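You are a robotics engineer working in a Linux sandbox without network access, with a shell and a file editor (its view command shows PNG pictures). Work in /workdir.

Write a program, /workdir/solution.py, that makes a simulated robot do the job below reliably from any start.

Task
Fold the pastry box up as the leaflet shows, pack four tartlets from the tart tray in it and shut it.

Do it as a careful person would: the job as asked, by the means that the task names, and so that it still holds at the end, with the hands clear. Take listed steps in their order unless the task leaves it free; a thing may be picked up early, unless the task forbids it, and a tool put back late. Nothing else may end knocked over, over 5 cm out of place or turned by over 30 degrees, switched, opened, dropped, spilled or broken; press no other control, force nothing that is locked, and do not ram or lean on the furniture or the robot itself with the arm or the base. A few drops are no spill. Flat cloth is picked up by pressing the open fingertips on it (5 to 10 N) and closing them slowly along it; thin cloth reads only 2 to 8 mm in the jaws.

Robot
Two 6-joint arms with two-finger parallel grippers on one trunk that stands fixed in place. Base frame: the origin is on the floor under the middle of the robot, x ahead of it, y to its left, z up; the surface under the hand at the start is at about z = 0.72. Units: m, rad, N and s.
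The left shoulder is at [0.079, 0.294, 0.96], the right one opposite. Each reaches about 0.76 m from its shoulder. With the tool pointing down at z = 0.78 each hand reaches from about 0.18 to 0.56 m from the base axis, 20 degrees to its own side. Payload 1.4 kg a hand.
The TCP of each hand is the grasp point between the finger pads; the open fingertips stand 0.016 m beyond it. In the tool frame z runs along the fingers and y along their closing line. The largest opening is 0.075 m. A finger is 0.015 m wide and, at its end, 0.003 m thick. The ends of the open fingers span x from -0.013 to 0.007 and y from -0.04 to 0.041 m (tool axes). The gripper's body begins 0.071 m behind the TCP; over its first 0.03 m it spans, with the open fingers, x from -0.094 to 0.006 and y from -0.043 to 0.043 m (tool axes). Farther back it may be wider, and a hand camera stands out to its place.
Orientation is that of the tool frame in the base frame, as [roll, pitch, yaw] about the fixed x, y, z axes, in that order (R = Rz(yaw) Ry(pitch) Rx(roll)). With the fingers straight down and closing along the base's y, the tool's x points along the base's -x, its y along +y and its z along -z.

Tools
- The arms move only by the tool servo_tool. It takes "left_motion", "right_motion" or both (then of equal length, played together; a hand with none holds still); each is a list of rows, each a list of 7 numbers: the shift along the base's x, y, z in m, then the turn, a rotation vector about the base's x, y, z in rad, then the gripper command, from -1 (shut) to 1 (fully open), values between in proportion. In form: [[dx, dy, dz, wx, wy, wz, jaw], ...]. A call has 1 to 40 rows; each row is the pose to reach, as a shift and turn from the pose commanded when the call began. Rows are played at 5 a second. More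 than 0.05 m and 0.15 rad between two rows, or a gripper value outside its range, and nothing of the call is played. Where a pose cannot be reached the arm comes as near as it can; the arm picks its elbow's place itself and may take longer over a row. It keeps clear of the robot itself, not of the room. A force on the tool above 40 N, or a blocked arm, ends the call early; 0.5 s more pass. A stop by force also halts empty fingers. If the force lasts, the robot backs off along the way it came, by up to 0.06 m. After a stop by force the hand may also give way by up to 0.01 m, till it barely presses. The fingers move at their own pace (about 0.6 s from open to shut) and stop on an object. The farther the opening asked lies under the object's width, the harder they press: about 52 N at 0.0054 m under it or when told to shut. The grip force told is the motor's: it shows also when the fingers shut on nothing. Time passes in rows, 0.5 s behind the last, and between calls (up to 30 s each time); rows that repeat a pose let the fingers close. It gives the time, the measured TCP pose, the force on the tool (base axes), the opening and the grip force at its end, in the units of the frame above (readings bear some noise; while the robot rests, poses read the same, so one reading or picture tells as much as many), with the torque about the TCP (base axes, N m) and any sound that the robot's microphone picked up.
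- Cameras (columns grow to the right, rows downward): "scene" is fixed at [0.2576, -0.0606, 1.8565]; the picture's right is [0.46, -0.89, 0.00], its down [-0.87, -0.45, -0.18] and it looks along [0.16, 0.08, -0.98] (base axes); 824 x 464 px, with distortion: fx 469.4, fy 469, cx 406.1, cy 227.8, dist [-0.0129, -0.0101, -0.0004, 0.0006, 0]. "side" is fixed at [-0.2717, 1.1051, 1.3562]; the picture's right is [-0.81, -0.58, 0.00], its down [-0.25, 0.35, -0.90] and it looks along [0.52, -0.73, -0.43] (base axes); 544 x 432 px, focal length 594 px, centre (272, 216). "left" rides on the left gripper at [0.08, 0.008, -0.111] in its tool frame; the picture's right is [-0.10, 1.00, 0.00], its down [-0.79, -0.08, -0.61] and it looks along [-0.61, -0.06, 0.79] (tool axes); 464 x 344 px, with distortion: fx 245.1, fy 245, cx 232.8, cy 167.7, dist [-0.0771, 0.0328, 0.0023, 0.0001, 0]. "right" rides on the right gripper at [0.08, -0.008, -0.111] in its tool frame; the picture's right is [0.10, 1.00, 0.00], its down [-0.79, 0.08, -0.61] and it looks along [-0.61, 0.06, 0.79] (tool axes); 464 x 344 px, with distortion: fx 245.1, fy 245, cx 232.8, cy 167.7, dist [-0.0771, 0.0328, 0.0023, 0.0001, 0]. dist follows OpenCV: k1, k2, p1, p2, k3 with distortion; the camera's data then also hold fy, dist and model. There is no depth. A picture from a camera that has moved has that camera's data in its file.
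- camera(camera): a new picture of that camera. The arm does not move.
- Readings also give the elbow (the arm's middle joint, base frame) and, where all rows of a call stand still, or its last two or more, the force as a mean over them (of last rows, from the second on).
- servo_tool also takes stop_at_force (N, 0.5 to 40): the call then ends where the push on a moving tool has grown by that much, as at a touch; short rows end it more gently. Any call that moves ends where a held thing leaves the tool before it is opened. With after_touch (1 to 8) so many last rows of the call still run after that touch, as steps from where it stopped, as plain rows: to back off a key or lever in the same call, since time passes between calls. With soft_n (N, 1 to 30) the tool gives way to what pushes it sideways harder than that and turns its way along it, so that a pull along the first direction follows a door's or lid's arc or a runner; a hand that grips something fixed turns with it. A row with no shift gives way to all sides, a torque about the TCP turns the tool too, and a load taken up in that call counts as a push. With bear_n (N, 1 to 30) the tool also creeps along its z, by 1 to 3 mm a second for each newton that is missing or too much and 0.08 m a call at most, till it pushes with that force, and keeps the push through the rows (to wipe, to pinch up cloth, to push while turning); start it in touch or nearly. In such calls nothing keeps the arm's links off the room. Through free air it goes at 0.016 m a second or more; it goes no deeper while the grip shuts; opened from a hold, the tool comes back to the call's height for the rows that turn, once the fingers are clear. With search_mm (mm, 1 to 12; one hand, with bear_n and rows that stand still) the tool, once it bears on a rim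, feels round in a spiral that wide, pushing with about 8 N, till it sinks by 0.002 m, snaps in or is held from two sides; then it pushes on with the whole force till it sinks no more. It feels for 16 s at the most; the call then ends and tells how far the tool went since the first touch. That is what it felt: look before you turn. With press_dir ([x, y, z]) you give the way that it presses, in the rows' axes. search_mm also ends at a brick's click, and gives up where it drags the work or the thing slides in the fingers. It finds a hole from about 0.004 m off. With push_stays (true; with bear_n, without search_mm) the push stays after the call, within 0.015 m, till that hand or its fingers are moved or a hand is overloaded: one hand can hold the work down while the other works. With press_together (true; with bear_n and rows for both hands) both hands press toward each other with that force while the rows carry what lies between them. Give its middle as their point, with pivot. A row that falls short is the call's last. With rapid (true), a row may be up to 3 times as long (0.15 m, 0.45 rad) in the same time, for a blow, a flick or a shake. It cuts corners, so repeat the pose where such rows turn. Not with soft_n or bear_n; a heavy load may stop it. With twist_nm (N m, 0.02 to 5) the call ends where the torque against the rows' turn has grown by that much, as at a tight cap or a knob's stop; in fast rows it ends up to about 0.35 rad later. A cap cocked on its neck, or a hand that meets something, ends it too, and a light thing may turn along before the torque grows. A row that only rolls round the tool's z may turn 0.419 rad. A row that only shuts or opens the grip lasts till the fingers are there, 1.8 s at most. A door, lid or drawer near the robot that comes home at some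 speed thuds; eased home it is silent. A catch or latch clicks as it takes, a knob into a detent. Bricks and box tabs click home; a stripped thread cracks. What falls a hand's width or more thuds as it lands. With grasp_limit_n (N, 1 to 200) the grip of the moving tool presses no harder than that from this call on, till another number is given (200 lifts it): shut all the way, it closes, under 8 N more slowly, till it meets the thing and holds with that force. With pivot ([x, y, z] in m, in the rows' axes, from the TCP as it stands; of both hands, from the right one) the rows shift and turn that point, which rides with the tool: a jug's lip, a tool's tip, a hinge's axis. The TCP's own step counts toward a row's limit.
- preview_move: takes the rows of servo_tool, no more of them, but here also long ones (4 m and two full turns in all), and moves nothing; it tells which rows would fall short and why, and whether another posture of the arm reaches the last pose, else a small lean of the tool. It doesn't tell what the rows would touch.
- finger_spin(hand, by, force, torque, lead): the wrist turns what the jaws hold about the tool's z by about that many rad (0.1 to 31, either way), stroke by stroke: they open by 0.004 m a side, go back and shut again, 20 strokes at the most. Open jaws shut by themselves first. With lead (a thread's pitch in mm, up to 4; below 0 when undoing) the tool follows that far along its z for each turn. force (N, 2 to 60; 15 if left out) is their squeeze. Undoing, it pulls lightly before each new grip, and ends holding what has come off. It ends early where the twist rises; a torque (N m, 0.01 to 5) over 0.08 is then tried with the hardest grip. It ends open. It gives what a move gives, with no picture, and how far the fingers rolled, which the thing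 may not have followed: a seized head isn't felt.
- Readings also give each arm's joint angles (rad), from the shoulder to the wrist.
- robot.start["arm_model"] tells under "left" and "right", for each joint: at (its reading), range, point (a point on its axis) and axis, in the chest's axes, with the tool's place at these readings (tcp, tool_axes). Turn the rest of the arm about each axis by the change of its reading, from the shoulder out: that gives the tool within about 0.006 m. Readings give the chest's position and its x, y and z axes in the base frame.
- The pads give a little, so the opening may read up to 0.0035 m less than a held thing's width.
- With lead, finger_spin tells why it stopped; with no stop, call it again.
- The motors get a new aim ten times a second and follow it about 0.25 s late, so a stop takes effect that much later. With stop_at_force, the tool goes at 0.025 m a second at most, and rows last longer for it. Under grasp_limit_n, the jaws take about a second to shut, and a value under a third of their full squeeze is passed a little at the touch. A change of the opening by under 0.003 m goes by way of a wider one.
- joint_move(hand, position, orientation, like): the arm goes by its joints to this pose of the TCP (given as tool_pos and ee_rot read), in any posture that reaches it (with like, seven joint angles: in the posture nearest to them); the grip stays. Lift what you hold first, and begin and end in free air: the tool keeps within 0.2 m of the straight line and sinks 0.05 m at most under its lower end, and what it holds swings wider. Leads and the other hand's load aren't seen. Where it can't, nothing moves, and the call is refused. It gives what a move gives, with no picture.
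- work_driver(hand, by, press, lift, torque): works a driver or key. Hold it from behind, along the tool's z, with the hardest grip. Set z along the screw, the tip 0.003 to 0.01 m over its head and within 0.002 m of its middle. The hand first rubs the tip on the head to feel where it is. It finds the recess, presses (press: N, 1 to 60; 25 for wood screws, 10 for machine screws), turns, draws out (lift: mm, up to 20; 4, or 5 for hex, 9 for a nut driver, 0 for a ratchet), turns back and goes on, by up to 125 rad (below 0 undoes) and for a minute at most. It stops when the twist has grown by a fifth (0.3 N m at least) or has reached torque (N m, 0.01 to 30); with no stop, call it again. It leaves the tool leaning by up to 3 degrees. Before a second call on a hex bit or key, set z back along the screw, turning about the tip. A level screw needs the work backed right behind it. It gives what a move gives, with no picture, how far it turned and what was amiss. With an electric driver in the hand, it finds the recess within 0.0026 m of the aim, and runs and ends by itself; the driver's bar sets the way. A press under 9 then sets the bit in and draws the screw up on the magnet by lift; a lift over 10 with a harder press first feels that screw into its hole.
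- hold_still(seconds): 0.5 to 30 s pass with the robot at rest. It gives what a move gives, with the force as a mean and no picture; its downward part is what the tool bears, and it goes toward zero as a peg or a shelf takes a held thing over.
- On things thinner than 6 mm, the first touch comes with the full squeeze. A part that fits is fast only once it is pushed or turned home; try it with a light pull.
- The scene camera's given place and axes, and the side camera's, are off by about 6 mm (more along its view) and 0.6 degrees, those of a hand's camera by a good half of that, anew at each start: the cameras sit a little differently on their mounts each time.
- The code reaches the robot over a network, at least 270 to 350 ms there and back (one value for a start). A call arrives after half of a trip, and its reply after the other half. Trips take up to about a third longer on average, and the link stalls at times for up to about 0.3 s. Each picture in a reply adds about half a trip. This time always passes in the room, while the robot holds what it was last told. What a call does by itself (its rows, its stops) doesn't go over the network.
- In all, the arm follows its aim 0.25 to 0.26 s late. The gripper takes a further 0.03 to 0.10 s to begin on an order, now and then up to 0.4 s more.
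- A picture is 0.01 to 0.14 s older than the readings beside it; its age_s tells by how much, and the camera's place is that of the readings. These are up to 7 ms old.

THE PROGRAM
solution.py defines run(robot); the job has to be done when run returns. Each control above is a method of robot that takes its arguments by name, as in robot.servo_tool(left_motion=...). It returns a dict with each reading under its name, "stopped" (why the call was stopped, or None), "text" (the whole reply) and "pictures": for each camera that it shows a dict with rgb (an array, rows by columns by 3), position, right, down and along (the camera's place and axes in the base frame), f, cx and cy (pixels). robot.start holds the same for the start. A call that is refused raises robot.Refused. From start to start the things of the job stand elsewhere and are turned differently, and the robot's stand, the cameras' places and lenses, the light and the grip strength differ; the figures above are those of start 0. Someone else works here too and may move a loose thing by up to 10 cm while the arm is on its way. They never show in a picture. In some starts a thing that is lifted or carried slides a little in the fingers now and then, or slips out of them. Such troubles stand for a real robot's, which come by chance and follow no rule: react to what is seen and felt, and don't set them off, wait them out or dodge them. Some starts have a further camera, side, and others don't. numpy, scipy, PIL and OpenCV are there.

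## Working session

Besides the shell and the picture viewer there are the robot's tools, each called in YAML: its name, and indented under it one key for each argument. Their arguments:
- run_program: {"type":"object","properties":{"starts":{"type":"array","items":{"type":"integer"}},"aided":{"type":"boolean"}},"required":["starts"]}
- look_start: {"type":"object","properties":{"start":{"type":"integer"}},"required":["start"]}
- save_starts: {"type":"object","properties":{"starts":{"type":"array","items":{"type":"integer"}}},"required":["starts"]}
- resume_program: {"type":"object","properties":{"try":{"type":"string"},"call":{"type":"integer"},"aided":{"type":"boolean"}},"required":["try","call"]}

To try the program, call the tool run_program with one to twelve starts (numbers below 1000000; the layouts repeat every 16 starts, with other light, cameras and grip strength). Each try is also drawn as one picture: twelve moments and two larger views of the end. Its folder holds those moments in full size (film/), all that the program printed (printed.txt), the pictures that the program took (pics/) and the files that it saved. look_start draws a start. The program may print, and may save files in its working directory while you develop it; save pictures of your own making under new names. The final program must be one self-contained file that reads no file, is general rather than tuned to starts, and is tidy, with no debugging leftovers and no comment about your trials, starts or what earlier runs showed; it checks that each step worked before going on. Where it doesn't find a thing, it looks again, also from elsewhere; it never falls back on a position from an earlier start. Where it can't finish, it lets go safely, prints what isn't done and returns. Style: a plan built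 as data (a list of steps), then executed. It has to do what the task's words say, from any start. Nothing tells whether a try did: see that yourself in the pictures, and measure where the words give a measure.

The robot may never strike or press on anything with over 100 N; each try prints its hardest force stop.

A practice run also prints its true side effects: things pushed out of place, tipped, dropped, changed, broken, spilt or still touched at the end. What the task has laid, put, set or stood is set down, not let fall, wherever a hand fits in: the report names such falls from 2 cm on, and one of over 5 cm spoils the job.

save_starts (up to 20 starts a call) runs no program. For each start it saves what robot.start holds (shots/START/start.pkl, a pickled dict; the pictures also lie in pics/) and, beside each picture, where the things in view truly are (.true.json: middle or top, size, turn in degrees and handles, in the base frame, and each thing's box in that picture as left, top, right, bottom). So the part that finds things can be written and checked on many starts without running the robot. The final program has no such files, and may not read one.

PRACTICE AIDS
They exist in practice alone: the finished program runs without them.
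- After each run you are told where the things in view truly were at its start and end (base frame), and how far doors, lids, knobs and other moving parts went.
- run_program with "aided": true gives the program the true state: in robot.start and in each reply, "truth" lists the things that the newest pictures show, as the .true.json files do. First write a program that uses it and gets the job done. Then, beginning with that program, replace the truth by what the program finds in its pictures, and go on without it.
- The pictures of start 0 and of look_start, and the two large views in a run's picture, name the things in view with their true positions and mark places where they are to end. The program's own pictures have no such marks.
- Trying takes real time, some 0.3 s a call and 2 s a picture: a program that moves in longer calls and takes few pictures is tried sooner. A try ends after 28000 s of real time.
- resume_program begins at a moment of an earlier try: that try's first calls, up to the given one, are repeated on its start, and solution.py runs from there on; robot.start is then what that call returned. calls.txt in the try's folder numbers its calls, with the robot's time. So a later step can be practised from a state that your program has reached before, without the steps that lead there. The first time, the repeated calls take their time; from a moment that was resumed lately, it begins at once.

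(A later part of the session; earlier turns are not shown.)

run_program:
  starts: [128,129,130,131,132,133,134,135,136,137]
  aided: false

```text
start 128: the program ran to its end; ended at 1081 s after 445 calls; force stops 0; side effects: none; picture: runs/111_start128/film.png
truly, at the start (base frame, m): pastry box middle [0.398, 0.245, 0.721], turned 11.0 degrees; tartlet middle [0.358, -0.016, 0.733], turned -123.0 degrees; pastry box inside top [0.397, 0.246, 0.723], turned 11.0 degrees; tartlet middle [0.554, -0.133, 0.733], turned -54.0 degrees; tartlet middle [0.427, -0.051, 0.733], turned -100.0 degrees; tartlet middle [0.486, -0.098, 0.733], turned -77.0 degrees; seal ring middle [0.395, -0.482, 0.724], turned -90.0 degrees; pump valve middle [0.32, -0.407, 0.73], turned -90.0 degrees; seal ring middle [0.395, -0.407, 0.724], turned -90.0 degrees; pump barrel middle [0.48, -0.407, 0.755], turned -90.0 degrees; push bar middle [0.302, -0.65, 0.732], turned -90.0 degrees; jam filler base middle [0.459, -0.65, 0.753], turned -90.0 degrees; pastry box left front ear middle [0.32, 0.122, 0.721], turned to 0.0 degrees (shut 90.0, open 0.0); piston middle [0.555, -0.482, 0.769], turned -90.0 degrees; pastry box left side middle [0.299, 0.226, 0.721], turned to 0.0 degrees (shut 90.0, open 0.0); hopper lid middle [0.41, -0.307, 0.736], turned -90.0 degrees
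truly, at the end (base frame, m): pastry box middle [0.345, 0.154, 0.721], turned 1.0 degrees; tartlet middle [0.381, 0.197, 0.732], turned -25.0 degrees; pastry box inside top [0.345, 0.156, 0.723], turned 1.0 degrees; tartlet middle [0.318, 0.194, 0.732], turned -49.0 degrees; tartlet middle [0.382, 0.126, 0.732], turned -62.0 degrees; tartlet middle [0.315, 0.123, 0.732], turned -119.0 degrees; pump valve middle [0.32, -0.407, 0.73], turned -90.0 degrees; push bar middle [0.302, -0.65, 0.732], turned -90.0 degrees; seal ring middle [0.395, -0.482, 0.724], turned -90.0 degrees; seal ring middle [0.395, -0.407, 0.724], turned -90.0 degrees; pump barrel middle [0.48, -0.407, 0.755], turned -90.0 degrees; jam filler base middle [0.459, -0.65, 0.753], turned -90.0 degrees; hopper lid middle [0.41, -0.307, 0.736], turned -90.0 degrees; pastry box left back ear middle [0.283, 0.236, 0.74], turned to 89.9 degrees (shut 90.0, open 0.0); piston middle [0.555, -0.482, 0.769], turned -90.0 degrees; pastry box back wall middle [0.343, 0.242, 0.74], turned to 86.4 degrees (shut 90.0, open 0.0)
truly, parts that move: pastry box left front ear turns from 90 (shut) to 0 (open) degrees: 0 at the start, -2.5 to 146.3 on the way, 89.4 at the end; pastry box left side turns from 90 (shut) to 0 (open) degrees: 0 at the start, -0.2 to 136.2 on the way, 89.5 at the end; pastry box lid flap turns from 90 (shut) to 0 (open) degrees: 0 at the start, -6.8 to 103.5 on the way, 83.3 at the end; pastry box left lid wing turns from 90 (shut) to 0 (open) degrees: 0 at the start, 0 to 149 on the way, 87.7 at the end; pastry box lid turns from 90 (shut) to 0 (open) degrees: 0 at the start, -1.6 to 95.9 on the way, 95.9 at the end; pastry box left back ear turns from 90 (shut) to 0 (open) degrees: 0 at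 the start, -1.9 to 164.3 on the way, 89.9 at the end; pastry box right lid wing turns from 90 (shut) to 0 (open) degrees: 0 at the start, -2.8 to 149 on the way, 88.1 at the end; pastry box back wall turns from 90 (shut) to 0 (open) degrees: -0 at the start, -2.4 to 90.7 on the way, 86.4 at the end

start 129: the program ran to its end; ended at 1242 s after 556 calls; force stops 0; side effects: none; picture: runs/111_start129/film.png
truly, at the start (base frame, m): pastry box middle [0.283, 0.138, 0.721], turned 21.0 degrees; tartlet middle [0.472, -0.081, 0.733], turned -27.0 degrees; pastry box inside top [0.282, 0.14, 0.723], turned 21.0 degrees; tartlet middle [0.542, -0.051, 0.733], turned -4.0 degrees; tartlet middle [0.326, -0.127, 0.733], turned -73.0 degrees; tartlet middle [0.397, -0.096, 0.733], turned -50.0 degrees; pastry box right side middle [0.377, 0.174, 0.721], turned to 0.0 degrees (shut 90.0, open 0.0); pastry box right back ear middle [0.339, 0.271, 0.721], turned to 0.0 degrees (shut 90.0, open 0.0); pastry box back wall middle [0.246, 0.237, 0.721], turned to -0.0 degrees (shut 90.0, open 0.0); pastry box right front ear middle [0.414, 0.074, 0.721], turned to 0.0 degrees (shut 90.0, open 0.0); pastry box front wall middle [0.32, 0.04, 0.721], turned to -0.0 degrees (shut 90.0, open 0.0); pastry box right lid wing middle [0.294, 0.365, 0.721], turned to 0.0 degrees (shut 90.0, open 0.0); pastry box inner wall middle [0.336, -0.001, 0.721], turned to 0.0 degrees (shut 90.0, open 0.0); tart tray middle [0.434, -0.089, 0.724], turned -73.0 degrees; leaflet middle [0.63, 0.255, 0.853], turned -83.0 degrees; pastry box wall top middle [0.328, 0.019, 0.721], turned to 0.0 degrees (shut 90.0, open 0.0)
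truly, at the end (base frame, m): pastry box middle [0.386, 0.055, 0.721], turned -2.0 degrees; tartlet middle [0.423, 0.091, 0.732], turned 2.0 degrees; pastry box inside top [0.386, 0.057, 0.723], turned -2.0 degrees; tartlet middle [0.358, 0.091, 0.732], turned -32.0 degrees; tartlet middle [0.415, 0.019, 0.732], turned 52.0 degrees; tartlet middle [0.351, 0.022, 0.732], turned -72.0 degrees; seal ring middle [0.295, -0.532, 0.724], turned -90.0 degrees; pump valve middle [0.22, -0.457, 0.73], turned -90.0 degrees; seal ring middle [0.295, -0.457, 0.724], turned -90.0 degrees; pump barrel middle [0.38, -0.457, 0.755], turned -90.0 degrees; hopper lid middle [0.31, -0.357, 0.736], turned -90.0 degrees; push bar middle [0.202, -0.7, 0.732], turned -90.0 degrees; piston middle [0.455, -0.532, 0.769], turned -90.0 degrees; piston middle [0.455, -0.457, 0.769], turned -90.0 degrees; jam filler base middle [0.359, -0.7, 0.753], turned -90.0 degrees; dishcloth middle [0.265, 0.802, 0.725]
truly, parts that move: pastry box right side turns from 90 (shut) to 0 (open) degrees: 0 at the start, -0.3 to 144.9 on the way, 89.3 at the end; pastry box right back ear turns from 90 (shut) to 0 (open) degrees: 0 at the start, -23.6 to 158.5 on the way, 89.6 at the end; pastry box back wall turns from 90 (shut) to 0 (open) degrees: -0 at the start, -7.9 to 90.7 on the way, 86.2 at the end; pastry box right front ear turns from 90 (shut) to 0 (open) degrees: 0 at the start, -20.5 to 142.9 on the way, 89.4 at the end; pastry box front wall turns from 90 (shut) to 0 (open) degrees: -0 at the start, -0 to 92.3 on the way, 89.2 at the end; pastry box right lid wing turns from 90 (shut) to 0 (open) degrees: 0 at the start, 0 to 149.4 on the way, 88.5 at the end; pastry box inner wall turns from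 90 (shut) to 0 (open) degrees: 0 at the start, 0 to 109.2 on the way, 95.3 at the end; pastry box wall top turns from 90 (shut) to 0 (open) degrees: 0 at the start, 0 to 102.1 on the way, 83.6 at the end
Try 1 to fold the right wing in failed: the card is not in the fingers.

start 130: the program ran to its end; ended at 1278 s after 549 calls; force stops 0; side effects: none; picture: runs/111_start130/film.png
truly, at the start (base frame, m): pastry box middle [0.46, 0.165, 0.721], turned -7.0 degrees; tartlet middle [0.564, -0.1, 0.733], turned 74.0 degrees; pastry box inside top [0.46, 0.167, 0.723], turned -7.0 degrees; tartlet middle [0.418, -0.059, 0.733], turned 120.0 degrees; tartlet middle [0.489, -0.087, 0.733], turned 97.0 degrees; tartlet middle [0.342, -0.047, 0.733], turned 143.0 degrees; tart tray middle [0.453, -0.073, 0.724], turned 74.0 degrees; pastry box inner wall middle [0.442, 0.018, 0.721], turned to 0.0 degrees (shut 90.0, open 0.0); pastry box left front ear middle [0.348, 0.072, 0.721], turned to 0.0 degrees (shut 90.0, open 0.0); hopper lid middle [0.41, -0.357, 0.736], turned -90.0 degrees; pastry box left side middle [0.361, 0.177, 0.721], turned to 0.0 degrees (shut 90.0, open 0.0); pastry box wall top middle [0.445, 0.039, 0.721], turned to 0.0 degrees (shut 90.0, open 0.0); pastry box front wall middle [0.448, 0.061, 0.721], turned to -0.0 degrees (shut 90.0, open 0.0); pastry box left back ear middle [0.373, 0.281, 0.721], turned to 0.0 degrees (shut 90.0, open 0.0); pastry box right front ear middle [0.547, 0.048, 0.721], turned to 0.0 degrees (shut 90.0, open 0.0); pastry box back wall middle [0.473, 0.27, 0.721], turned to -0.0 degrees (shut 90.0, open 0.0)
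truly, at the end (base frame, m): pastry box middle [0.358, 0.092, 0.721], turned -1.0 degrees; tartlet middle [0.395, 0.128, 0.732], turned 96.0 degrees; pastry box inside top [0.358, 0.094, 0.723], turned -1.0 degrees; tartlet middle [0.327, 0.127, 0.732], turned 105.0 degrees; tartlet middle [0.393, 0.06, 0.732], turned 141.0 degrees; tartlet middle [0.328, 0.063, 0.732], turned 148.0 degrees; pump valve middle [0.32, -0.457, 0.73], turned -90.0 degrees; seal ring middle [0.395, -0.532, 0.724], turned -90.0 degrees; seal ring middle [0.395, -0.457, 0.724], turned -90.0 degrees; push bar middle [0.302, -0.7, 0.732], turned -90.0 degrees; pump barrel middle [0.48, -0.457, 0.755], turned -90.0 degrees; hopper lid middle [0.41, -0.357, 0.736], turned -90.0 degrees; jam filler base middle [0.459, -0.7, 0.753], turned -90.0 degrees; piston middle [0.555, -0.532, 0.769], turned -90.0 degrees; piston middle [0.555, -0.457, 0.769], turned -90.0 degrees; dishcloth middle [0.365, 0.802, 0.725]
truly, parts that move: pastry box inner wall turns from 90 (shut) to 0 (open) degrees: 0 at the start, 0 to 110.8 on the way, 97.2 at the end; pastry box left front ear turns from 90 (shut) to 0 (open) degrees: 0 at the start, -2.5 to 154.1 on the way, 89.5 at the end; pastry box left side turns from 90 (shut) to 0 (open) degrees: 0 at the start, -0.5 to 136.2 on the way, 89.6 at the end; pastry box wall top turns from 90 (shut) to 0 (open) degrees: 0 at the start, 0 to 98.4 on the way, 81.6 at the end; pastry box front wall turns from 90 (shut) to 0 (open) degrees: -0 at the start, -0 to 93 on the way, 89.2 at the end; pastry box left back ear turns from 90 (shut) to 0 (open) degrees: 0 at the start, -2.1 to 154.7 on the way, 89.8 at the end; pastry box right front ear turns from 90 (shut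) to 0 (open) degrees: 0 at the start, -22.9 to 147.4 on the way, 89.5 at the end; pastry box back wall turns from 90 (shut) to 0 (open) degrees: -0 at the start, -1.4 to 90.7 on the way, 86.3 at the end
Try 1 to roll the inner wall over the ears and lock it failed: the tabs did not click.

start 131: the program ran to its end; ended at 1184 s after 489 calls; force stops 0; side effects: none; picture: runs/111_start131/film.png
truly, at the start (base frame, m): pastry box middle [0.447, 0.081, 0.721], turned 16.0 degrees; tartlet middle [0.523, -0.269, 0.733], turned -94.0 degrees; pastry box inside top [0.446, 0.083, 0.723], turned 16.0 degrees; tartlet middle [0.658, -0.338, 0.733], turned -48.0 degrees; tartlet middle [0.451, -0.241, 0.733], turned -117.0 degrees; tartlet middle [0.587, -0.31, 0.733], turned -71.0 degrees; pastry box left side middle [0.35, 0.054, 0.721], turned to 0.0 degrees (shut 90.0, open 0.0); pastry box left front ear middle [0.379, -0.048, 0.721], turned to 0.0 degrees (shut 90.0, open 0.0); pastry box left back ear middle [0.323, 0.155, 0.721], turned to 0.0 degrees (shut 90.0, open 0.0); pastry box front wall middle [0.475, -0.02, 0.721], turned to -0.0 degrees (shut 90.0, open 0.0); pastry box wall top middle [0.481, -0.041, 0.721], turned to 0.0 degrees (shut 90.0, open 0.0); pastry box back wall middle [0.418, 0.182, 0.721], turned to -0.0 degrees (shut 90.0, open 0.0); pastry box inner wall middle [0.487, -0.062, 0.721], turned to 0.0 degrees (shut 90.0, open 0.0); pastry box left lid wing middle [0.303, 0.257, 0.721], turned to 0.0 degrees (shut 90.0, open 0.0); pump valve middle [0.37, -0.607, 0.73], turned -90.0 degrees; pastry box right side middle [0.543, 0.108, 0.721], turned to 0.0 degrees (shut 90.0, open 0.0)
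truly, at the end (base frame, m): pastry box middle [0.383, 0.059, 0.721], turned -1.0 degrees; tartlet middle [0.417, 0.098, 0.732], turned 3.0 degrees; pastry box inside top [0.383, 0.06, 0.723], turned -1.0 degrees; tartlet middle [0.349, 0.099, 0.732], turned -47.0 degrees; tartlet middle [0.416, 0.029, 0.732], turned -58.0 degrees; tartlet middle [0.349, 0.029, 0.732], turned -77.0 degrees; pump valve middle [0.37, -0.607, 0.73], turned -90.0 degrees; dishcloth middle [0.415, 0.652, 0.725]; hopper lid middle [0.46, -0.507, 0.736], turned -90.0 degrees; seal ring middle [0.445, -0.607, 0.724], turned -90.0 degrees; seal ring middle [0.445, -0.682, 0.724], turned -90.0 degrees; pump barrel middle [0.53, -0.607, 0.755], turned -90.0 degrees; push bar middle [0.352, -0.85, 0.732], turned -90.0 degrees; cocoa bowl middle [0.432, 0.84, 0.747], turned -90.0 degrees; pastry box left back ear middle [0.324, 0.143, 0.74], turned to 89.2 degrees (shut 90.0, open 0.0); piston middle [0.605, -0.607, 0.769], turned -90.0 degrees
truly, parts that move: pastry box left side turns from 90 (shut) to 0 (open) degrees: 0 at the start, -0.9 to 136.3 on the way, 89.4 at the end; pastry box left front ear turns from 90 (shut) to 0 (open) degrees: 0 at the start, -2.8 to 144.6 on the way, 89.5 at the end; pastry box left back ear turns from 90 (shut) to 0 (open) degrees: 0 at the start, -2.2 to 154.2 on the way, 89.2 at the end; pastry box front wall turns from 90 (shut) to 0 (open) degrees: -0 at the start, -0 to 93.5 on the way, 89.3 at the end; pastry box wall top turns from 90 (shut) to 0 (open) degrees: 0 at the start, 0 to 95.4 on the way, 81 at the end; pastry box back wall turns from 90 (shut) to 0 (open) degrees: -0 at the start, -3.4 to 90.7 on the way, 86.1 at the end; pastry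 box inner wall turns from 90 (shut) to 0 (open) degrees: 0 at the start, 0 to 110.4 on the way, 97.8 at the end; pastry box left lid wing turns from 90 (shut) to 0 (open) degrees: 0 at the start, 0 to 148.5 on the way, 87.7 at the end

start 132: the program ran to its end; ended at 1257 s after 544 calls; force stops 0; side effects: none; picture: runs/111_start132/film.png
truly, at the start (base frame, m): pastry box middle [0.38, 0.09, 0.721], turned 29.0 degrees; tartlet middle [0.57, -0.16, 0.733], turned 99.0 degrees; pastry box inside top [0.379, 0.092, 0.723], turned 29.0 degrees; tartlet middle [0.496, -0.181, 0.733], turned 122.0 degrees; tartlet middle [0.42, -0.185, 0.733], turned 145.0 degrees; tartlet middle [0.346, -0.205, 0.733], turned 168.0 degrees; pastry box left side middle [0.293, 0.041, 0.721], turned to 0.0 degrees (shut 90.0, open 0.0); pastry box back wall middle [0.328, 0.182, 0.721], turned to -0.0 degrees (shut 90.0, open 0.0); pastry box left back ear middle [0.242, 0.133, 0.721], turned to 0.0 degrees (shut 90.0, open 0.0); tart tray middle [0.458, -0.183, 0.724], turned 99.0 degrees; hopper lid middle [0.36, -0.407, 0.736], turned -90.0 degrees; pastry box right side middle [0.467, 0.139, 0.721], turned to 0.0 degrees (shut 90.0, open 0.0); pastry box right back ear middle [0.416, 0.23, 0.721], turned to 0.0 degrees (shut 90.0, open 0.0); pastry box front wall middle [0.431, -0.001, 0.721], turned to -0.0 degrees (shut 90.0, open 0.0); pastry box left front ear middle [0.345, -0.051, 0.721], turned to 0.0 degrees (shut 90.0, open 0.0); pastry box lid middle [0.279, 0.27, 0.721], turned to 0.0 degrees (shut 90.0, open 0.0)
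truly, at the end (base frame, m): pastry box middle [0.383, 0.036, 0.721], turned 0.0 degrees; tartlet middle [0.417, 0.073, 0.732], turned 116.0 degrees; pastry box inside top [0.383, 0.038, 0.723], turned 0.0 degrees; tartlet middle [0.354, 0.071, 0.732], turned 130.0 degrees; tartlet middle [0.417, 0.001, 0.732], turned -102.0 degrees; tartlet middle [0.353, 0.005, 0.732], turned -166.0 degrees; pump valve middle [0.27, -0.507, 0.73], turned -90.0 degrees; seal ring middle [0.345, -0.507, 0.724], turned -90.0 degrees; seal ring middle [0.345, -0.582, 0.724], turned -90.0 degrees; pump barrel middle [0.43, -0.507, 0.755], turned -90.0 degrees; hopper lid middle [0.36, -0.407, 0.736], turned -90.0 degrees; push bar middle [0.252, -0.75, 0.732], turned -90.0 degrees; dishcloth middle [0.315, 0.752, 0.725]; piston middle [0.505, -0.507, 0.769], turned -90.0 degrees; piston middle [0.505, -0.582, 0.769], turned -90.0 degrees; jam filler base middle [0.409, -0.75, 0.753], turned -90.0 degrees
truly, parts that move: pastry box left side turns from 90 (shut) to 0 (open) degrees: 0 at the start, -0.5 to 138.4 on the way, 89.5 at the end; pastry box back wall turns from 90 (shut) to 0 (open) degrees: -0 at the start, -2.4 to 90.7 on the way, 86.2 at the end; pastry box left back ear turns from 90 (shut) to 0 (open) degrees: 0 at the start, -6.4 to 158.2 on the way, 89.5 at the end; pastry box right side turns from 90 (shut) to 0 (open) degrees: 0 at the start, -1.7 to 145.5 on the way, 90 at the end; pastry box right back ear turns from 90 (shut) to 0 (open) degrees: 0 at the start, -23.7 to 153.4 on the way, 89.2 at the end; pastry box front wall turns from 90 (shut) to 0 (open) degrees: -0 at the start, -0 to 92.8 on the way, 89.2 at the end; pastry box left front ear turns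 from 90 (shut) to 0 (open) degrees: 0 at the start, -5.8 to 147.8 on the way, 89.4 at the end; pastry box lid turns from 90 (shut) to 0 (open) degrees: 0 at the start, -4.2 to 96.1 on the way, 96.1 at the end
Try 1 to raise the right side failed: the box is not where it was.
Try 1 to fold the right wing in failed: the card is not in the fingers.

start 133: the program ran to its end; ended at 926 s after 380 calls; force stops 0; side effects: none; picture: runs/111_start133/film.png
truly, at the start (base frame, m): pastry box middle [0.329, 0.148, 0.721], turned -15.0 degrees; tartlet middle [0.476, -0.146, 0.733], turned 22.0 degrees; pastry box inside top [0.329, 0.15, 0.723], turned -15.0 degrees; tartlet middle [0.315, -0.308, 0.733], turned -47.0 degrees; tartlet middle [0.365, -0.25, 0.733], turned -24.0 degrees; tartlet middle [0.426, -0.204, 0.733], turned -1.0 degrees; pastry box front wall middle [0.301, 0.047, 0.721], turned to -0.0 degrees (shut 90.0, open 0.0); pastry box wall top middle [0.296, 0.026, 0.721], turned to 0.0 degrees (shut 90.0, open 0.0); pastry box left front ear middle [0.205, 0.072, 0.721], turned to 0.0 degrees (shut 90.0, open 0.0); pastry box inner wall middle [0.29, 0.005, 0.721], turned to 0.0 degrees (shut 90.0, open 0.0); pastry box left side middle [0.232, 0.175, 0.721], turned to 0.0 degrees (shut 90.0, open 0.0); pastry box right front ear middle [0.398, 0.02, 0.721], turned to 0.0 degrees (shut 90.0, open 0.0); pastry box right side middle [0.426, 0.122, 0.721], turned to 0.0 degrees (shut 90.0, open 0.0); tart tray middle [0.396, -0.227, 0.724], turned -47.0 degrees; pastry box back wall middle [0.357, 0.25, 0.721], turned to -0.0 degrees (shut 90.0, open 0.0); pastry box left back ear middle [0.26, 0.275, 0.721], turned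 to 0.0 degrees (shut 90.0, open 0.0)
truly, at the end (base frame, m): pastry box middle [0.406, 0.179, 0.721], turned -14.0 degrees; tartlet middle [0.476, -0.146, 0.733], turned 22.0 degrees; pastry box inside top [0.406, 0.181, 0.723], turned -14.0 degrees; tartlet middle [0.315, -0.308, 0.733], turned -47.0 degrees; tartlet middle [0.365, -0.25, 0.733], turned -24.0 degrees; tartlet middle [0.426, -0.204, 0.733], turned -1.0 degrees; pump valve middle [0.22, -0.557, 0.73], turned -90.0 degrees; seal ring middle [0.295, -0.557, 0.724], turned -90.0 degrees; pump barrel middle [0.38, -0.557, 0.755], turned -90.0 degrees; hopper lid middle [0.31, -0.457, 0.736], turned -90.0 degrees; seal ring middle [0.295, -0.632, 0.724], turned -90.0 degrees; pastry box left lid wing middle [0.367, 0.403, 0.722], turned to 0.3 degrees (shut 90.0, open 0.0); dishcloth middle [0.265, 0.702, 0.725]; piston middle [0.455, -0.557, 0.769], turned -90.0 degrees; piston middle [0.455, -0.632, 0.769], turned -90.0 degrees; pastry box lid flap middle [0.477, 0.471, 0.722], turned to 0.0 degrees (shut 90.0, open 0.0)
truly, parts that move: pastry box front wall turns from 90 (shut) to 0 (open) degrees: -0 at the start, -0 to 91 on the way, 52.4 at the end; pastry box wall top turns from 90 (shut) to 0 (open) degrees: 0 at the start, 0 to 60.3 on the way, 33.9 at the end; pastry box left front ear turns from 90 (shut) to 0 (open) degrees: 0 at the start, -10.2 to 149.7 on the way, 81.9 at the end; pastry box inner wall turns from 90 (shut) to 0 (open) degrees: 0 at the start, -0.9 to 126.4 on the way, 72.3 at the end; pastry box left side turns from 90 (shut) to 0 (open) degrees: 0 at the start, -0.2 to 140.9 on the way, 83.6 at the end; pastry box right front ear turns from 90 (shut) to 0 (open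) degrees: 0 at the start, -22.5 to 149.6 on the way, 84.2 at the end; pastry box right side turns from 90 (shut) to 0 (open) degrees: 0 at the start, -0.3 to 145.7 on the way, 86.8 at the end; pastry box back wall turns from 90 (shut) to 0 (open) degrees: -0 at the start, -1.5 to 1.6 on the way, 0.4 at the end
Try 1 to roll the inner wall over the ears and lock it failed: the tabs did not click.
Try 2 to roll the inner wall over the ears and lock it failed: the tabs did not click.
Try 3 to roll the inner wall over the ears and lock it failed: the tabs did not click.
Try 4 to roll the inner wall over the ears and lock it failed: the tabs did not click.
Could not roll the inner wall over the ears and lock it: the tabs did not click. Not done: roll the inner wall over the ears and lock it; raise the back wall; raise the lid; fold the right wing in; fold the left wing in; fold the lid's flap in; bring the box to the tray; pack four tartlets; shut the lid.

start 134: the program ran to its end; ended at 1333 s after 581 calls; force stops 0; side effects: none; picture: runs/111_start134/film.png
truly, at the start (base frame, m): pastry box middle [0.465, 0.142, 0.721], turned -3.0 degrees; tartlet middle [0.422, -0.109, 0.733], turned -98.0 degrees; pastry box inside top [0.465, 0.144, 0.723], turned -3.0 degrees; tartlet middle [0.499, -0.111, 0.733], turned -75.0 degrees; tartlet middle [0.649, -0.132, 0.733], turned -29.0 degrees; tartlet middle [0.573, -0.13, 0.733], turned -52.0 degrees; pump valve middle [0.37, -0.507, 0.73], turned -90.0 degrees; seal ring middle [0.445, -0.507, 0.724], turned -90.0 degrees; seal ring middle [0.445, -0.582, 0.724], turned -90.0 degrees; pastry box left side middle [0.365, 0.148, 0.721], turned to 0.0 degrees (shut 90.0, open 0.0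); pastry box left front ear middle [0.359, 0.042, 0.721], turned to 0.0 degrees (shut 90.0, open 0.0); hopper lid middle [0.46, -0.407, 0.736], turned -90.0 degrees; pump barrel middle [0.53, -0.507, 0.755], turned -90.0 degrees; pastry box left back ear middle [0.371, 0.252, 0.721], turned to 0.0 degrees (shut 90.0, open 0.0); push bar middle [0.352, -0.75, 0.732], turned -90.0 degrees; pastry box front wall middle [0.459, 0.037, 0.721], turned to -0.0 degrees (shut 90.0, open 0.0)
truly, at the end (base frame, m): pastry box middle [0.391, 0.044, 0.721], turned 0.0 degrees; tartlet middle [0.426, 0.088, 0.732], turned -12.0 degrees; pastry box inside top [0.391, 0.046, 0.723], turned 0.0 degrees; tartlet middle [0.359, 0.084, 0.732], turned -48.0 degrees; tartlet middle [0.422, 0.013, 0.732], turned 33.0 degrees; tartlet middle [0.357, 0.018, 0.732], turned -77.0 degrees; pump valve middle [0.37, -0.507, 0.73], turned -90.0 degrees; seal ring middle [0.445, -0.507, 0.724], turned -90.0 degrees; seal ring middle [0.445, -0.582, 0.724], turned -90.0 degrees; push bar middle [0.352, -0.75, 0.732], turned -90.0 degrees; hopper lid middle [0.46, -0.407, 0.736], turned -90.0 degrees; dishcloth middle [0.415, 0.752, 0.725]; pump barrel middle [0.53, -0.507, 0.755], turned -90.0 degrees; jam filler base middle [0.509, -0.75, 0.753], turned -90.0 degrees; piston middle [0.605, -0.507, 0.769], turned -90.0 degrees; piston middle [0.605, -0.582, 0.769], turned -90.0 degrees
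truly, parts that move: pastry box left side turns from 90 (shut) to 0 (open) degrees: 0 at the start, -1.1 to 138.5 on the way, 89.4 at the end; pastry box left front ear turns from 90 (shut) to 0 (open) degrees: 0 at the start, -5.8 to 148.2 on the way, 89.4 at the end; pastry box left back ear turns from 90 (shut) to 0 (open) degrees: 0 at the start, -6.5 to 152.3 on the way, 89.7 at the end; pastry box front wall turns from 90 (shut) to 0 (open) degrees: -0 at the start, -0 to 93.3 on the way, 89.2 at the end; pastry box left lid wing turns from 90 (shut) to 0 (open) degrees: 0 at the start, 0 to 149.2 on the way, 88 at the end; pastry box lid flap turns from 90 (shut) to 0 (open) degrees: 0 at the start, -8.7 to 103.7 on the way, 83.5 at the end; pastry box lid turns from 90 (shut) to 0 (open) degrees: 0 at the start, -1.4 to 95.7 on the way, 95.7 at the end; pastry box back wall turns from 90 (shut) to 0 (open) degrees: -0 at the start, -14.7 to 90.7 on the way, 86.2 at the end
Try 1 to roll the inner wall over the ears and lock it failed: the tabs did not click.

start 135: the program ran to its end; ended at 642 s after 235 calls; force stops 0; side effects: none; picture: runs/111_start135/film.png
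truly, at the start (base frame, m): pastry box middle [0.352, -0.018, 0.721], turned -15.0 degrees; tartlet middle [0.374, -0.299, 0.733], turned 121.0 degrees; pastry box inside top [0.352, -0.016, 0.723], turned -15.0 degrees; tartlet middle [0.521, -0.337, 0.733], turned 75.0 degrees; tartlet middle [0.299, -0.287, 0.733], turned 144.0 degrees; tartlet middle [0.446, -0.326, 0.733], turned 98.0 degrees; pastry box left side middle [0.255, 0.008, 0.721], turned to 0.0 degrees (shut 90.0, open 0.0); pastry box left front ear middle [0.227, -0.094, 0.721], turned to 0.0 degrees (shut 90.0, open 0.0); tart tray middle [0.41, -0.312, 0.724], turned 75.0 degrees; pastry box front wall middle [0.324, -0.12, 0.721], turned to -0.0 degrees (shut 90.0, open 0.0); hopper lid middle [0.36, -0.507, 0.736], turned -90.0 degrees; pastry box wall top middle [0.318, -0.141, 0.721], turned to 0.0 degrees (shut 90.0, open 0.0); pastry box inner wall middle [0.313, -0.161, 0.721], turned to 0.0 degrees (shut 90.0, open 0.0); pastry box left back ear middle [0.283, 0.109, 0.721], turned to 0.0 degrees (shut 90.0, open 0.0); pastry box back wall middle [0.379, 0.084, 0.721], turned to -0.0 degrees (shut 90.0, open 0.0); pastry box right side middle [0.448, -0.044, 0.721], turned to 0.0 degrees (shut 90.0, open 0.0)
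truly, at the end (base frame, m): pastry box middle [0.377, 0.177, 0.722], turned -15.0 degrees; tartlet middle [0.374, -0.299, 0.733], turned 121.0 degrees; pastry box inside top [0.378, 0.179, 0.723], turned -15.0 degrees; tartlet middle [0.521, -0.337, 0.733], turned 75.0 degrees; tartlet middle [0.299, -0.287, 0.733], turned 144.0 degrees; tartlet middle [0.446, -0.326, 0.733], turned 98.0 degrees; pump valve middle [0.27, -0.607, 0.73], turned -90.0 degrees; hopper lid middle [0.36, -0.507, 0.736], turned -90.0 degrees; seal ring middle [0.345, -0.607, 0.724], turned -90.0 degrees; dishcloth middle [0.315, 0.652, 0.725]; pastry box left lid wing middle [0.344, 0.401, 0.722], turned to 0.2 degrees (shut 90.0, open 0.0); pump barrel middle [0.43, -0.607, 0.755], turned -90.0 degrees; seal ring middle [0.345, -0.682, 0.724], turned -90.0 degrees; pastry box lid flap middle [0.456, 0.468, 0.722], turned to 0.0 degrees (shut 90.0, open 0.0); pastry box lid middle [0.431, 0.375, 0.721], turned to 0.0 degrees (shut 90.0, open 0.0); pastry box left back ear middle [0.339, 0.277, 0.742], turned to 81.3 degrees (shut 90.0, open 0.0)
truly, parts that move: pastry box left side turns from 90 (shut) to 0 (open) degrees: 0 at the start, -0.2 to 138.2 on the way, 82.4 at the end; pastry box left front ear turns from 90 (shut) to 0 (open) degrees: 0 at the start, -5.4 to 95 on the way, 55 at the end; pastry box front wall turns from 90 (shut) to 0 (open) degrees: -0 at the start, -0 to 26 on the way, 12.7 at the end; pastry box wall top turns from 90 (shut) to 0 (open) degrees: 0 at the start, 0 to 13.7 on the way, 1.3 at the end; pastry box inner wall turns from 90 (shut) to 0 (open) degrees: 0 at the start, 0 to 8.2 on the way, 1.4 at the end; pastry box left back ear turns from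 90 (shut) to 0 (open) degrees: 0 at the start, -5.9 to 154.8 on the way, 81.3 at the end; pastry box back wall turns from 90 (shut) to 0 (open) degrees: -0 at the start, -1.4 to 3.5 on the way, -0 at the end; pastry box right side turns from 90 (shut) to 0 (open) degrees: 0 at the start, -0.3 to 146.1 on the way, 82 at the end
Try 1 to slide the blank between the arms failed: the box is not where it was.
Try 1 to raise the front wall failed: the fold did not stay.
Try 2 to raise the front wall failed: the fold did not stay.
Try 3 to raise the front wall failed: the fold did not stay.
Try 4 to raise the front wall failed: the fold did not stay.
Could not raise the front wall: the fold did not stay. Not done: raise the front wall; roll the inner wall over the ears and lock it; raise the back wall; raise the lid; fold the right wing in; fold the left wing in; fold the lid's flap in; bring the box to the tray; pack four tartlets; shut the lid.

start 136: the program ran to its end; ended at 1341 s after 573 calls; force stops 1, the hardest at 40 N; side effects: none; picture: runs/111_start136/film.png
truly, at the start (base frame, m): pastry box middle [0.493, 0.166, 0.721], turned 14.0 degrees; tartlet middle [0.482, -0.107, 0.733], turned -77.0 degrees; pastry box inside top [0.492, 0.167, 0.723], turned 14.0 degrees; tartlet middle [0.632, -0.132, 0.733], turned -31.0 degrees; tartlet middle [0.406, -0.102, 0.733], turned -100.0 degrees; tartlet middle [0.556, -0.128, 0.733], turned -54.0 degrees; pastry box left side middle [0.395, 0.142, 0.721], turned to 0.0 degrees (shut 90.0, open 0.0); pastry box left back ear middle [0.371, 0.244, 0.721], turned to 0.0 degrees (shut 90.0, open 0.0); pastry box left front ear middle [0.42, 0.039, 0.721], turned to 0.0 degrees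 (shut 90.0, open 0.0); pastry box back wall middle [0.468, 0.268, 0.721], turned to -0.0 degrees (shut 90.0, open 0.0); pastry box left lid wing middle [0.356, 0.347, 0.721], turned to 0.0 degrees (shut 90.0, open 0.0); pastry box front wall middle [0.517, 0.063, 0.721], turned to -0.0 degrees (shut 90.0, open 0.0); pastry box wall top middle [0.522, 0.042, 0.721], turned to 0.0 degrees (shut 90.0, open 0.0); pastry box lid middle [0.445, 0.365, 0.721], turned to 0.0 degrees (shut 90.0, open 0.0); tart tray middle [0.519, -0.117, 0.724], turned -100.0 degrees; pastry box inner wall middle [0.527, 0.021, 0.721], turned to 0.0 degrees (shut 90.0, open 0.0)
truly, at the end (base frame, m): pastry box middle [0.372, 0.052, 0.721], turned 3.0 degrees; tartlet middle [0.406, 0.093, 0.732], turned 5.0 degrees; pastry box inside top [0.372, 0.054, 0.723], turned 3.0 degrees; tartlet middle [0.345, 0.092, 0.732], turned -45.0 degrees; tartlet middle [0.41, 0.028, 0.732], turned 36.0 degrees; tartlet middle [0.342, 0.023, 0.732], turned -91.0 degrees; pump valve middle [0.37, -0.507, 0.73], turned -90.0 degrees; seal ring middle [0.445, -0.507, 0.724], turned -90.0 degrees; seal ring middle [0.445, -0.582, 0.724], turned -90.0 degrees; hopper lid middle [0.46, -0.407, 0.736], turned -90.0 degrees; push bar middle [0.352, -0.75, 0.732], turned -90.0 degrees; pump barrel middle [0.53, -0.507, 0.755], turned -90.0 degrees; dishcloth middle [0.415, 0.752, 0.725]; piston middle [0.605, -0.507, 0.769], turned -90.0 degrees; piston middle [0.605, -0.582, 0.769], turned -90.0 degrees; jam filler base middle [0.509, -0.75, 0.753], turned -90.0 degrees
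truly, parts that move: pastry box left side turns from 90 (shut) to 0 (open) degrees: 0 at the start, -1.5 to 139.2 on the way, 89.6 at the end; pastry box left back ear turns from 90 (shut) to 0 (open) degrees: 0 at the start, -8.4 to 154.7 on the way, 89.3 at the end; pastry box left front ear turns from 90 (shut) to 0 (open) degrees: 0 at the start, -6.8 to 140.5 on the way, 89.5 at the end; pastry box back wall turns from 90 (shut) to 0 (open) degrees: -0 at the start, -4.5 to 90.7 on the way, 86.2 at the end; pastry box left lid wing turns from 90 (shut) to 0 (open) degrees: 0 at the start, 0 to 149.1 on the way, 88.3 at the end; pastry box front wall turns from 90 (shut) to 0 (open) degrees: -0 at the start, -0 to 92 on the way, 89.2 at the end; pastry box wall top turns from 90 (shut) to 0 (open) degrees: 0 at the start, -3.2 to 97.1 on the way, 81.7 at the end; pastry box lid turns from 90 (shut) to 0 (open) degrees: 0 at the start, -1.2 to 96.1 on the way, 96.1 at the end
Try 1 to raise the left side failed: the box is not where it was.
Try 1 to roll the inner wall over the ears and lock it failed: the tabs did not click.

start 137: the program ran to its end; ended at 1186 s after 511 calls; force stops 1, the hardest at 40 N; side effects: none; picture: runs/111_start137/film.png
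truly, at the start (base frame, m): pastry box middle [0.423, 0.003, 0.721], turned 8.0 degrees; tartlet middle [0.617, -0.223, 0.733], turned 126.0 degrees; pastry box inside top [0.423, 0.005, 0.723], turned 8.0 degrees; tartlet middle [0.541, -0.232, 0.733], turned 149.0 degrees; tartlet middle [0.689, -0.198, 0.733], turned 103.0 degrees; tartlet middle [0.468, -0.257, 0.733], turned 172.0 degrees; pastry box left side middle [0.324, -0.01, 0.721], turned to 0.0 degrees (shut 90.0, open 0.0); pastry box left back ear middle [0.31, 0.094, 0.721], turned to 0.0 degrees (shut 90.0, open 0.0); pastry box left front ear middle [0.338, -0.115, 0.721], turned to 0.0 degrees (shut 90.0, open 0.0); pastry box back wall middle [0.409, 0.108, 0.721], turned to -0.0 degrees (shut 90.0, open 0.0); pastry box left lid wing middle [0.305, 0.197, 0.721], turned to 0.0 degrees (shut 90.0, open 0.0); pastry box front wall middle [0.437, -0.101, 0.721], turned to -0.0 degrees (shut 90.0, open 0.0); pastry box wall top middle [0.44, -0.123, 0.721], turned to 0.0 degrees (shut 90.0, open 0.0); pastry box lid middle [0.395, 0.207, 0.721], turned to 0.0 degrees (shut 90.0, open 0.0); pastry box inner wall middle [0.443, -0.144, 0.721], turned to 0.0 degrees (shut 90.0, open 0.0); pastry box right side middle [0.522, 0.017, 0.721], turned to 0.0 degrees (shut 90.0, open 0.0)
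truly, at the end (base frame, m): pastry box middle [0.387, 0.083, 0.721], turned 1.0 degrees; tartlet middle [0.416, 0.121, 0.732], turned 145.0 degrees; pastry box inside top [0.387, 0.084, 0.723], turned 1.0 degrees; tartlet middle [0.35, 0.125, 0.732], turned 145.0 degrees; tartlet middle [0.417, 0.054, 0.732], turned -173.0 degrees; tartlet middle [0.354, 0.057, 0.732], turned -157.0 degrees; pump valve middle [0.37, -0.607, 0.73], turned -90.0 degrees; hopper lid middle [0.46, -0.507, 0.736], turned -90.0 degrees; seal ring middle [0.445, -0.607, 0.724], turned -90.0 degrees; dishcloth middle [0.415, 0.652, 0.725]; seal ring middle [0.445, -0.682, 0.724], turned -90.0 degrees; pump barrel middle [0.53, -0.607, 0.755], turned -90.0 degrees; push bar middle [0.352, -0.85, 0.732], turned -90.0 degrees; piston middle [0.605, -0.607, 0.769], turned -90.0 degrees; pastry box left back ear middle [0.326, 0.165, 0.74], turned to 89.7 degrees (shut 90.0, open 0.0); pastry box back wall middle [0.386, 0.17, 0.74], turned to 86.2 degrees (shut 90.0, open 0.0)
truly, parts that move: pastry box left side turns from 90 (shut) to 0 (open) degrees: 0 at the start, -1.2 to 137.6 on the way, 89.6 at the end; pastry box left back ear turns from 90 (shut) to 0 (open) degrees: 0 at the start, -4.8 to 155.1 on the way, 89.7 at the end; pastry box left front ear turns from 90 (shut) to 0 (open) degrees: 0 at the start, -4.6 to 146.4 on the way, 89.5 at the end; pastry box back wall turns from 90 (shut) to 0 (open) degrees: -0 at the start, -1.6 to 90.7 on the way, 86.2 at the end; pastry box left lid wing turns from 90 (shut) to 0 (open) degrees: 0 at the start, 0 to 147.6 on the way, 87.6 at the end; pastry box front wall turns from 90 (shut) to 0 (open) degrees: -0 at the start, -0 to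 93.4 on the way, 89.3 at the end; pastry box wall top turns from 90 (shut) to 0 (open) degrees: 0 at the start, 0 to 97.8 on the way, 79.8 at the end; pastry box lid turns from 90 (shut) to 0 (open) degrees: 0 at the start, -1.5 to 96.1 on the way, 96.1 at the end
```

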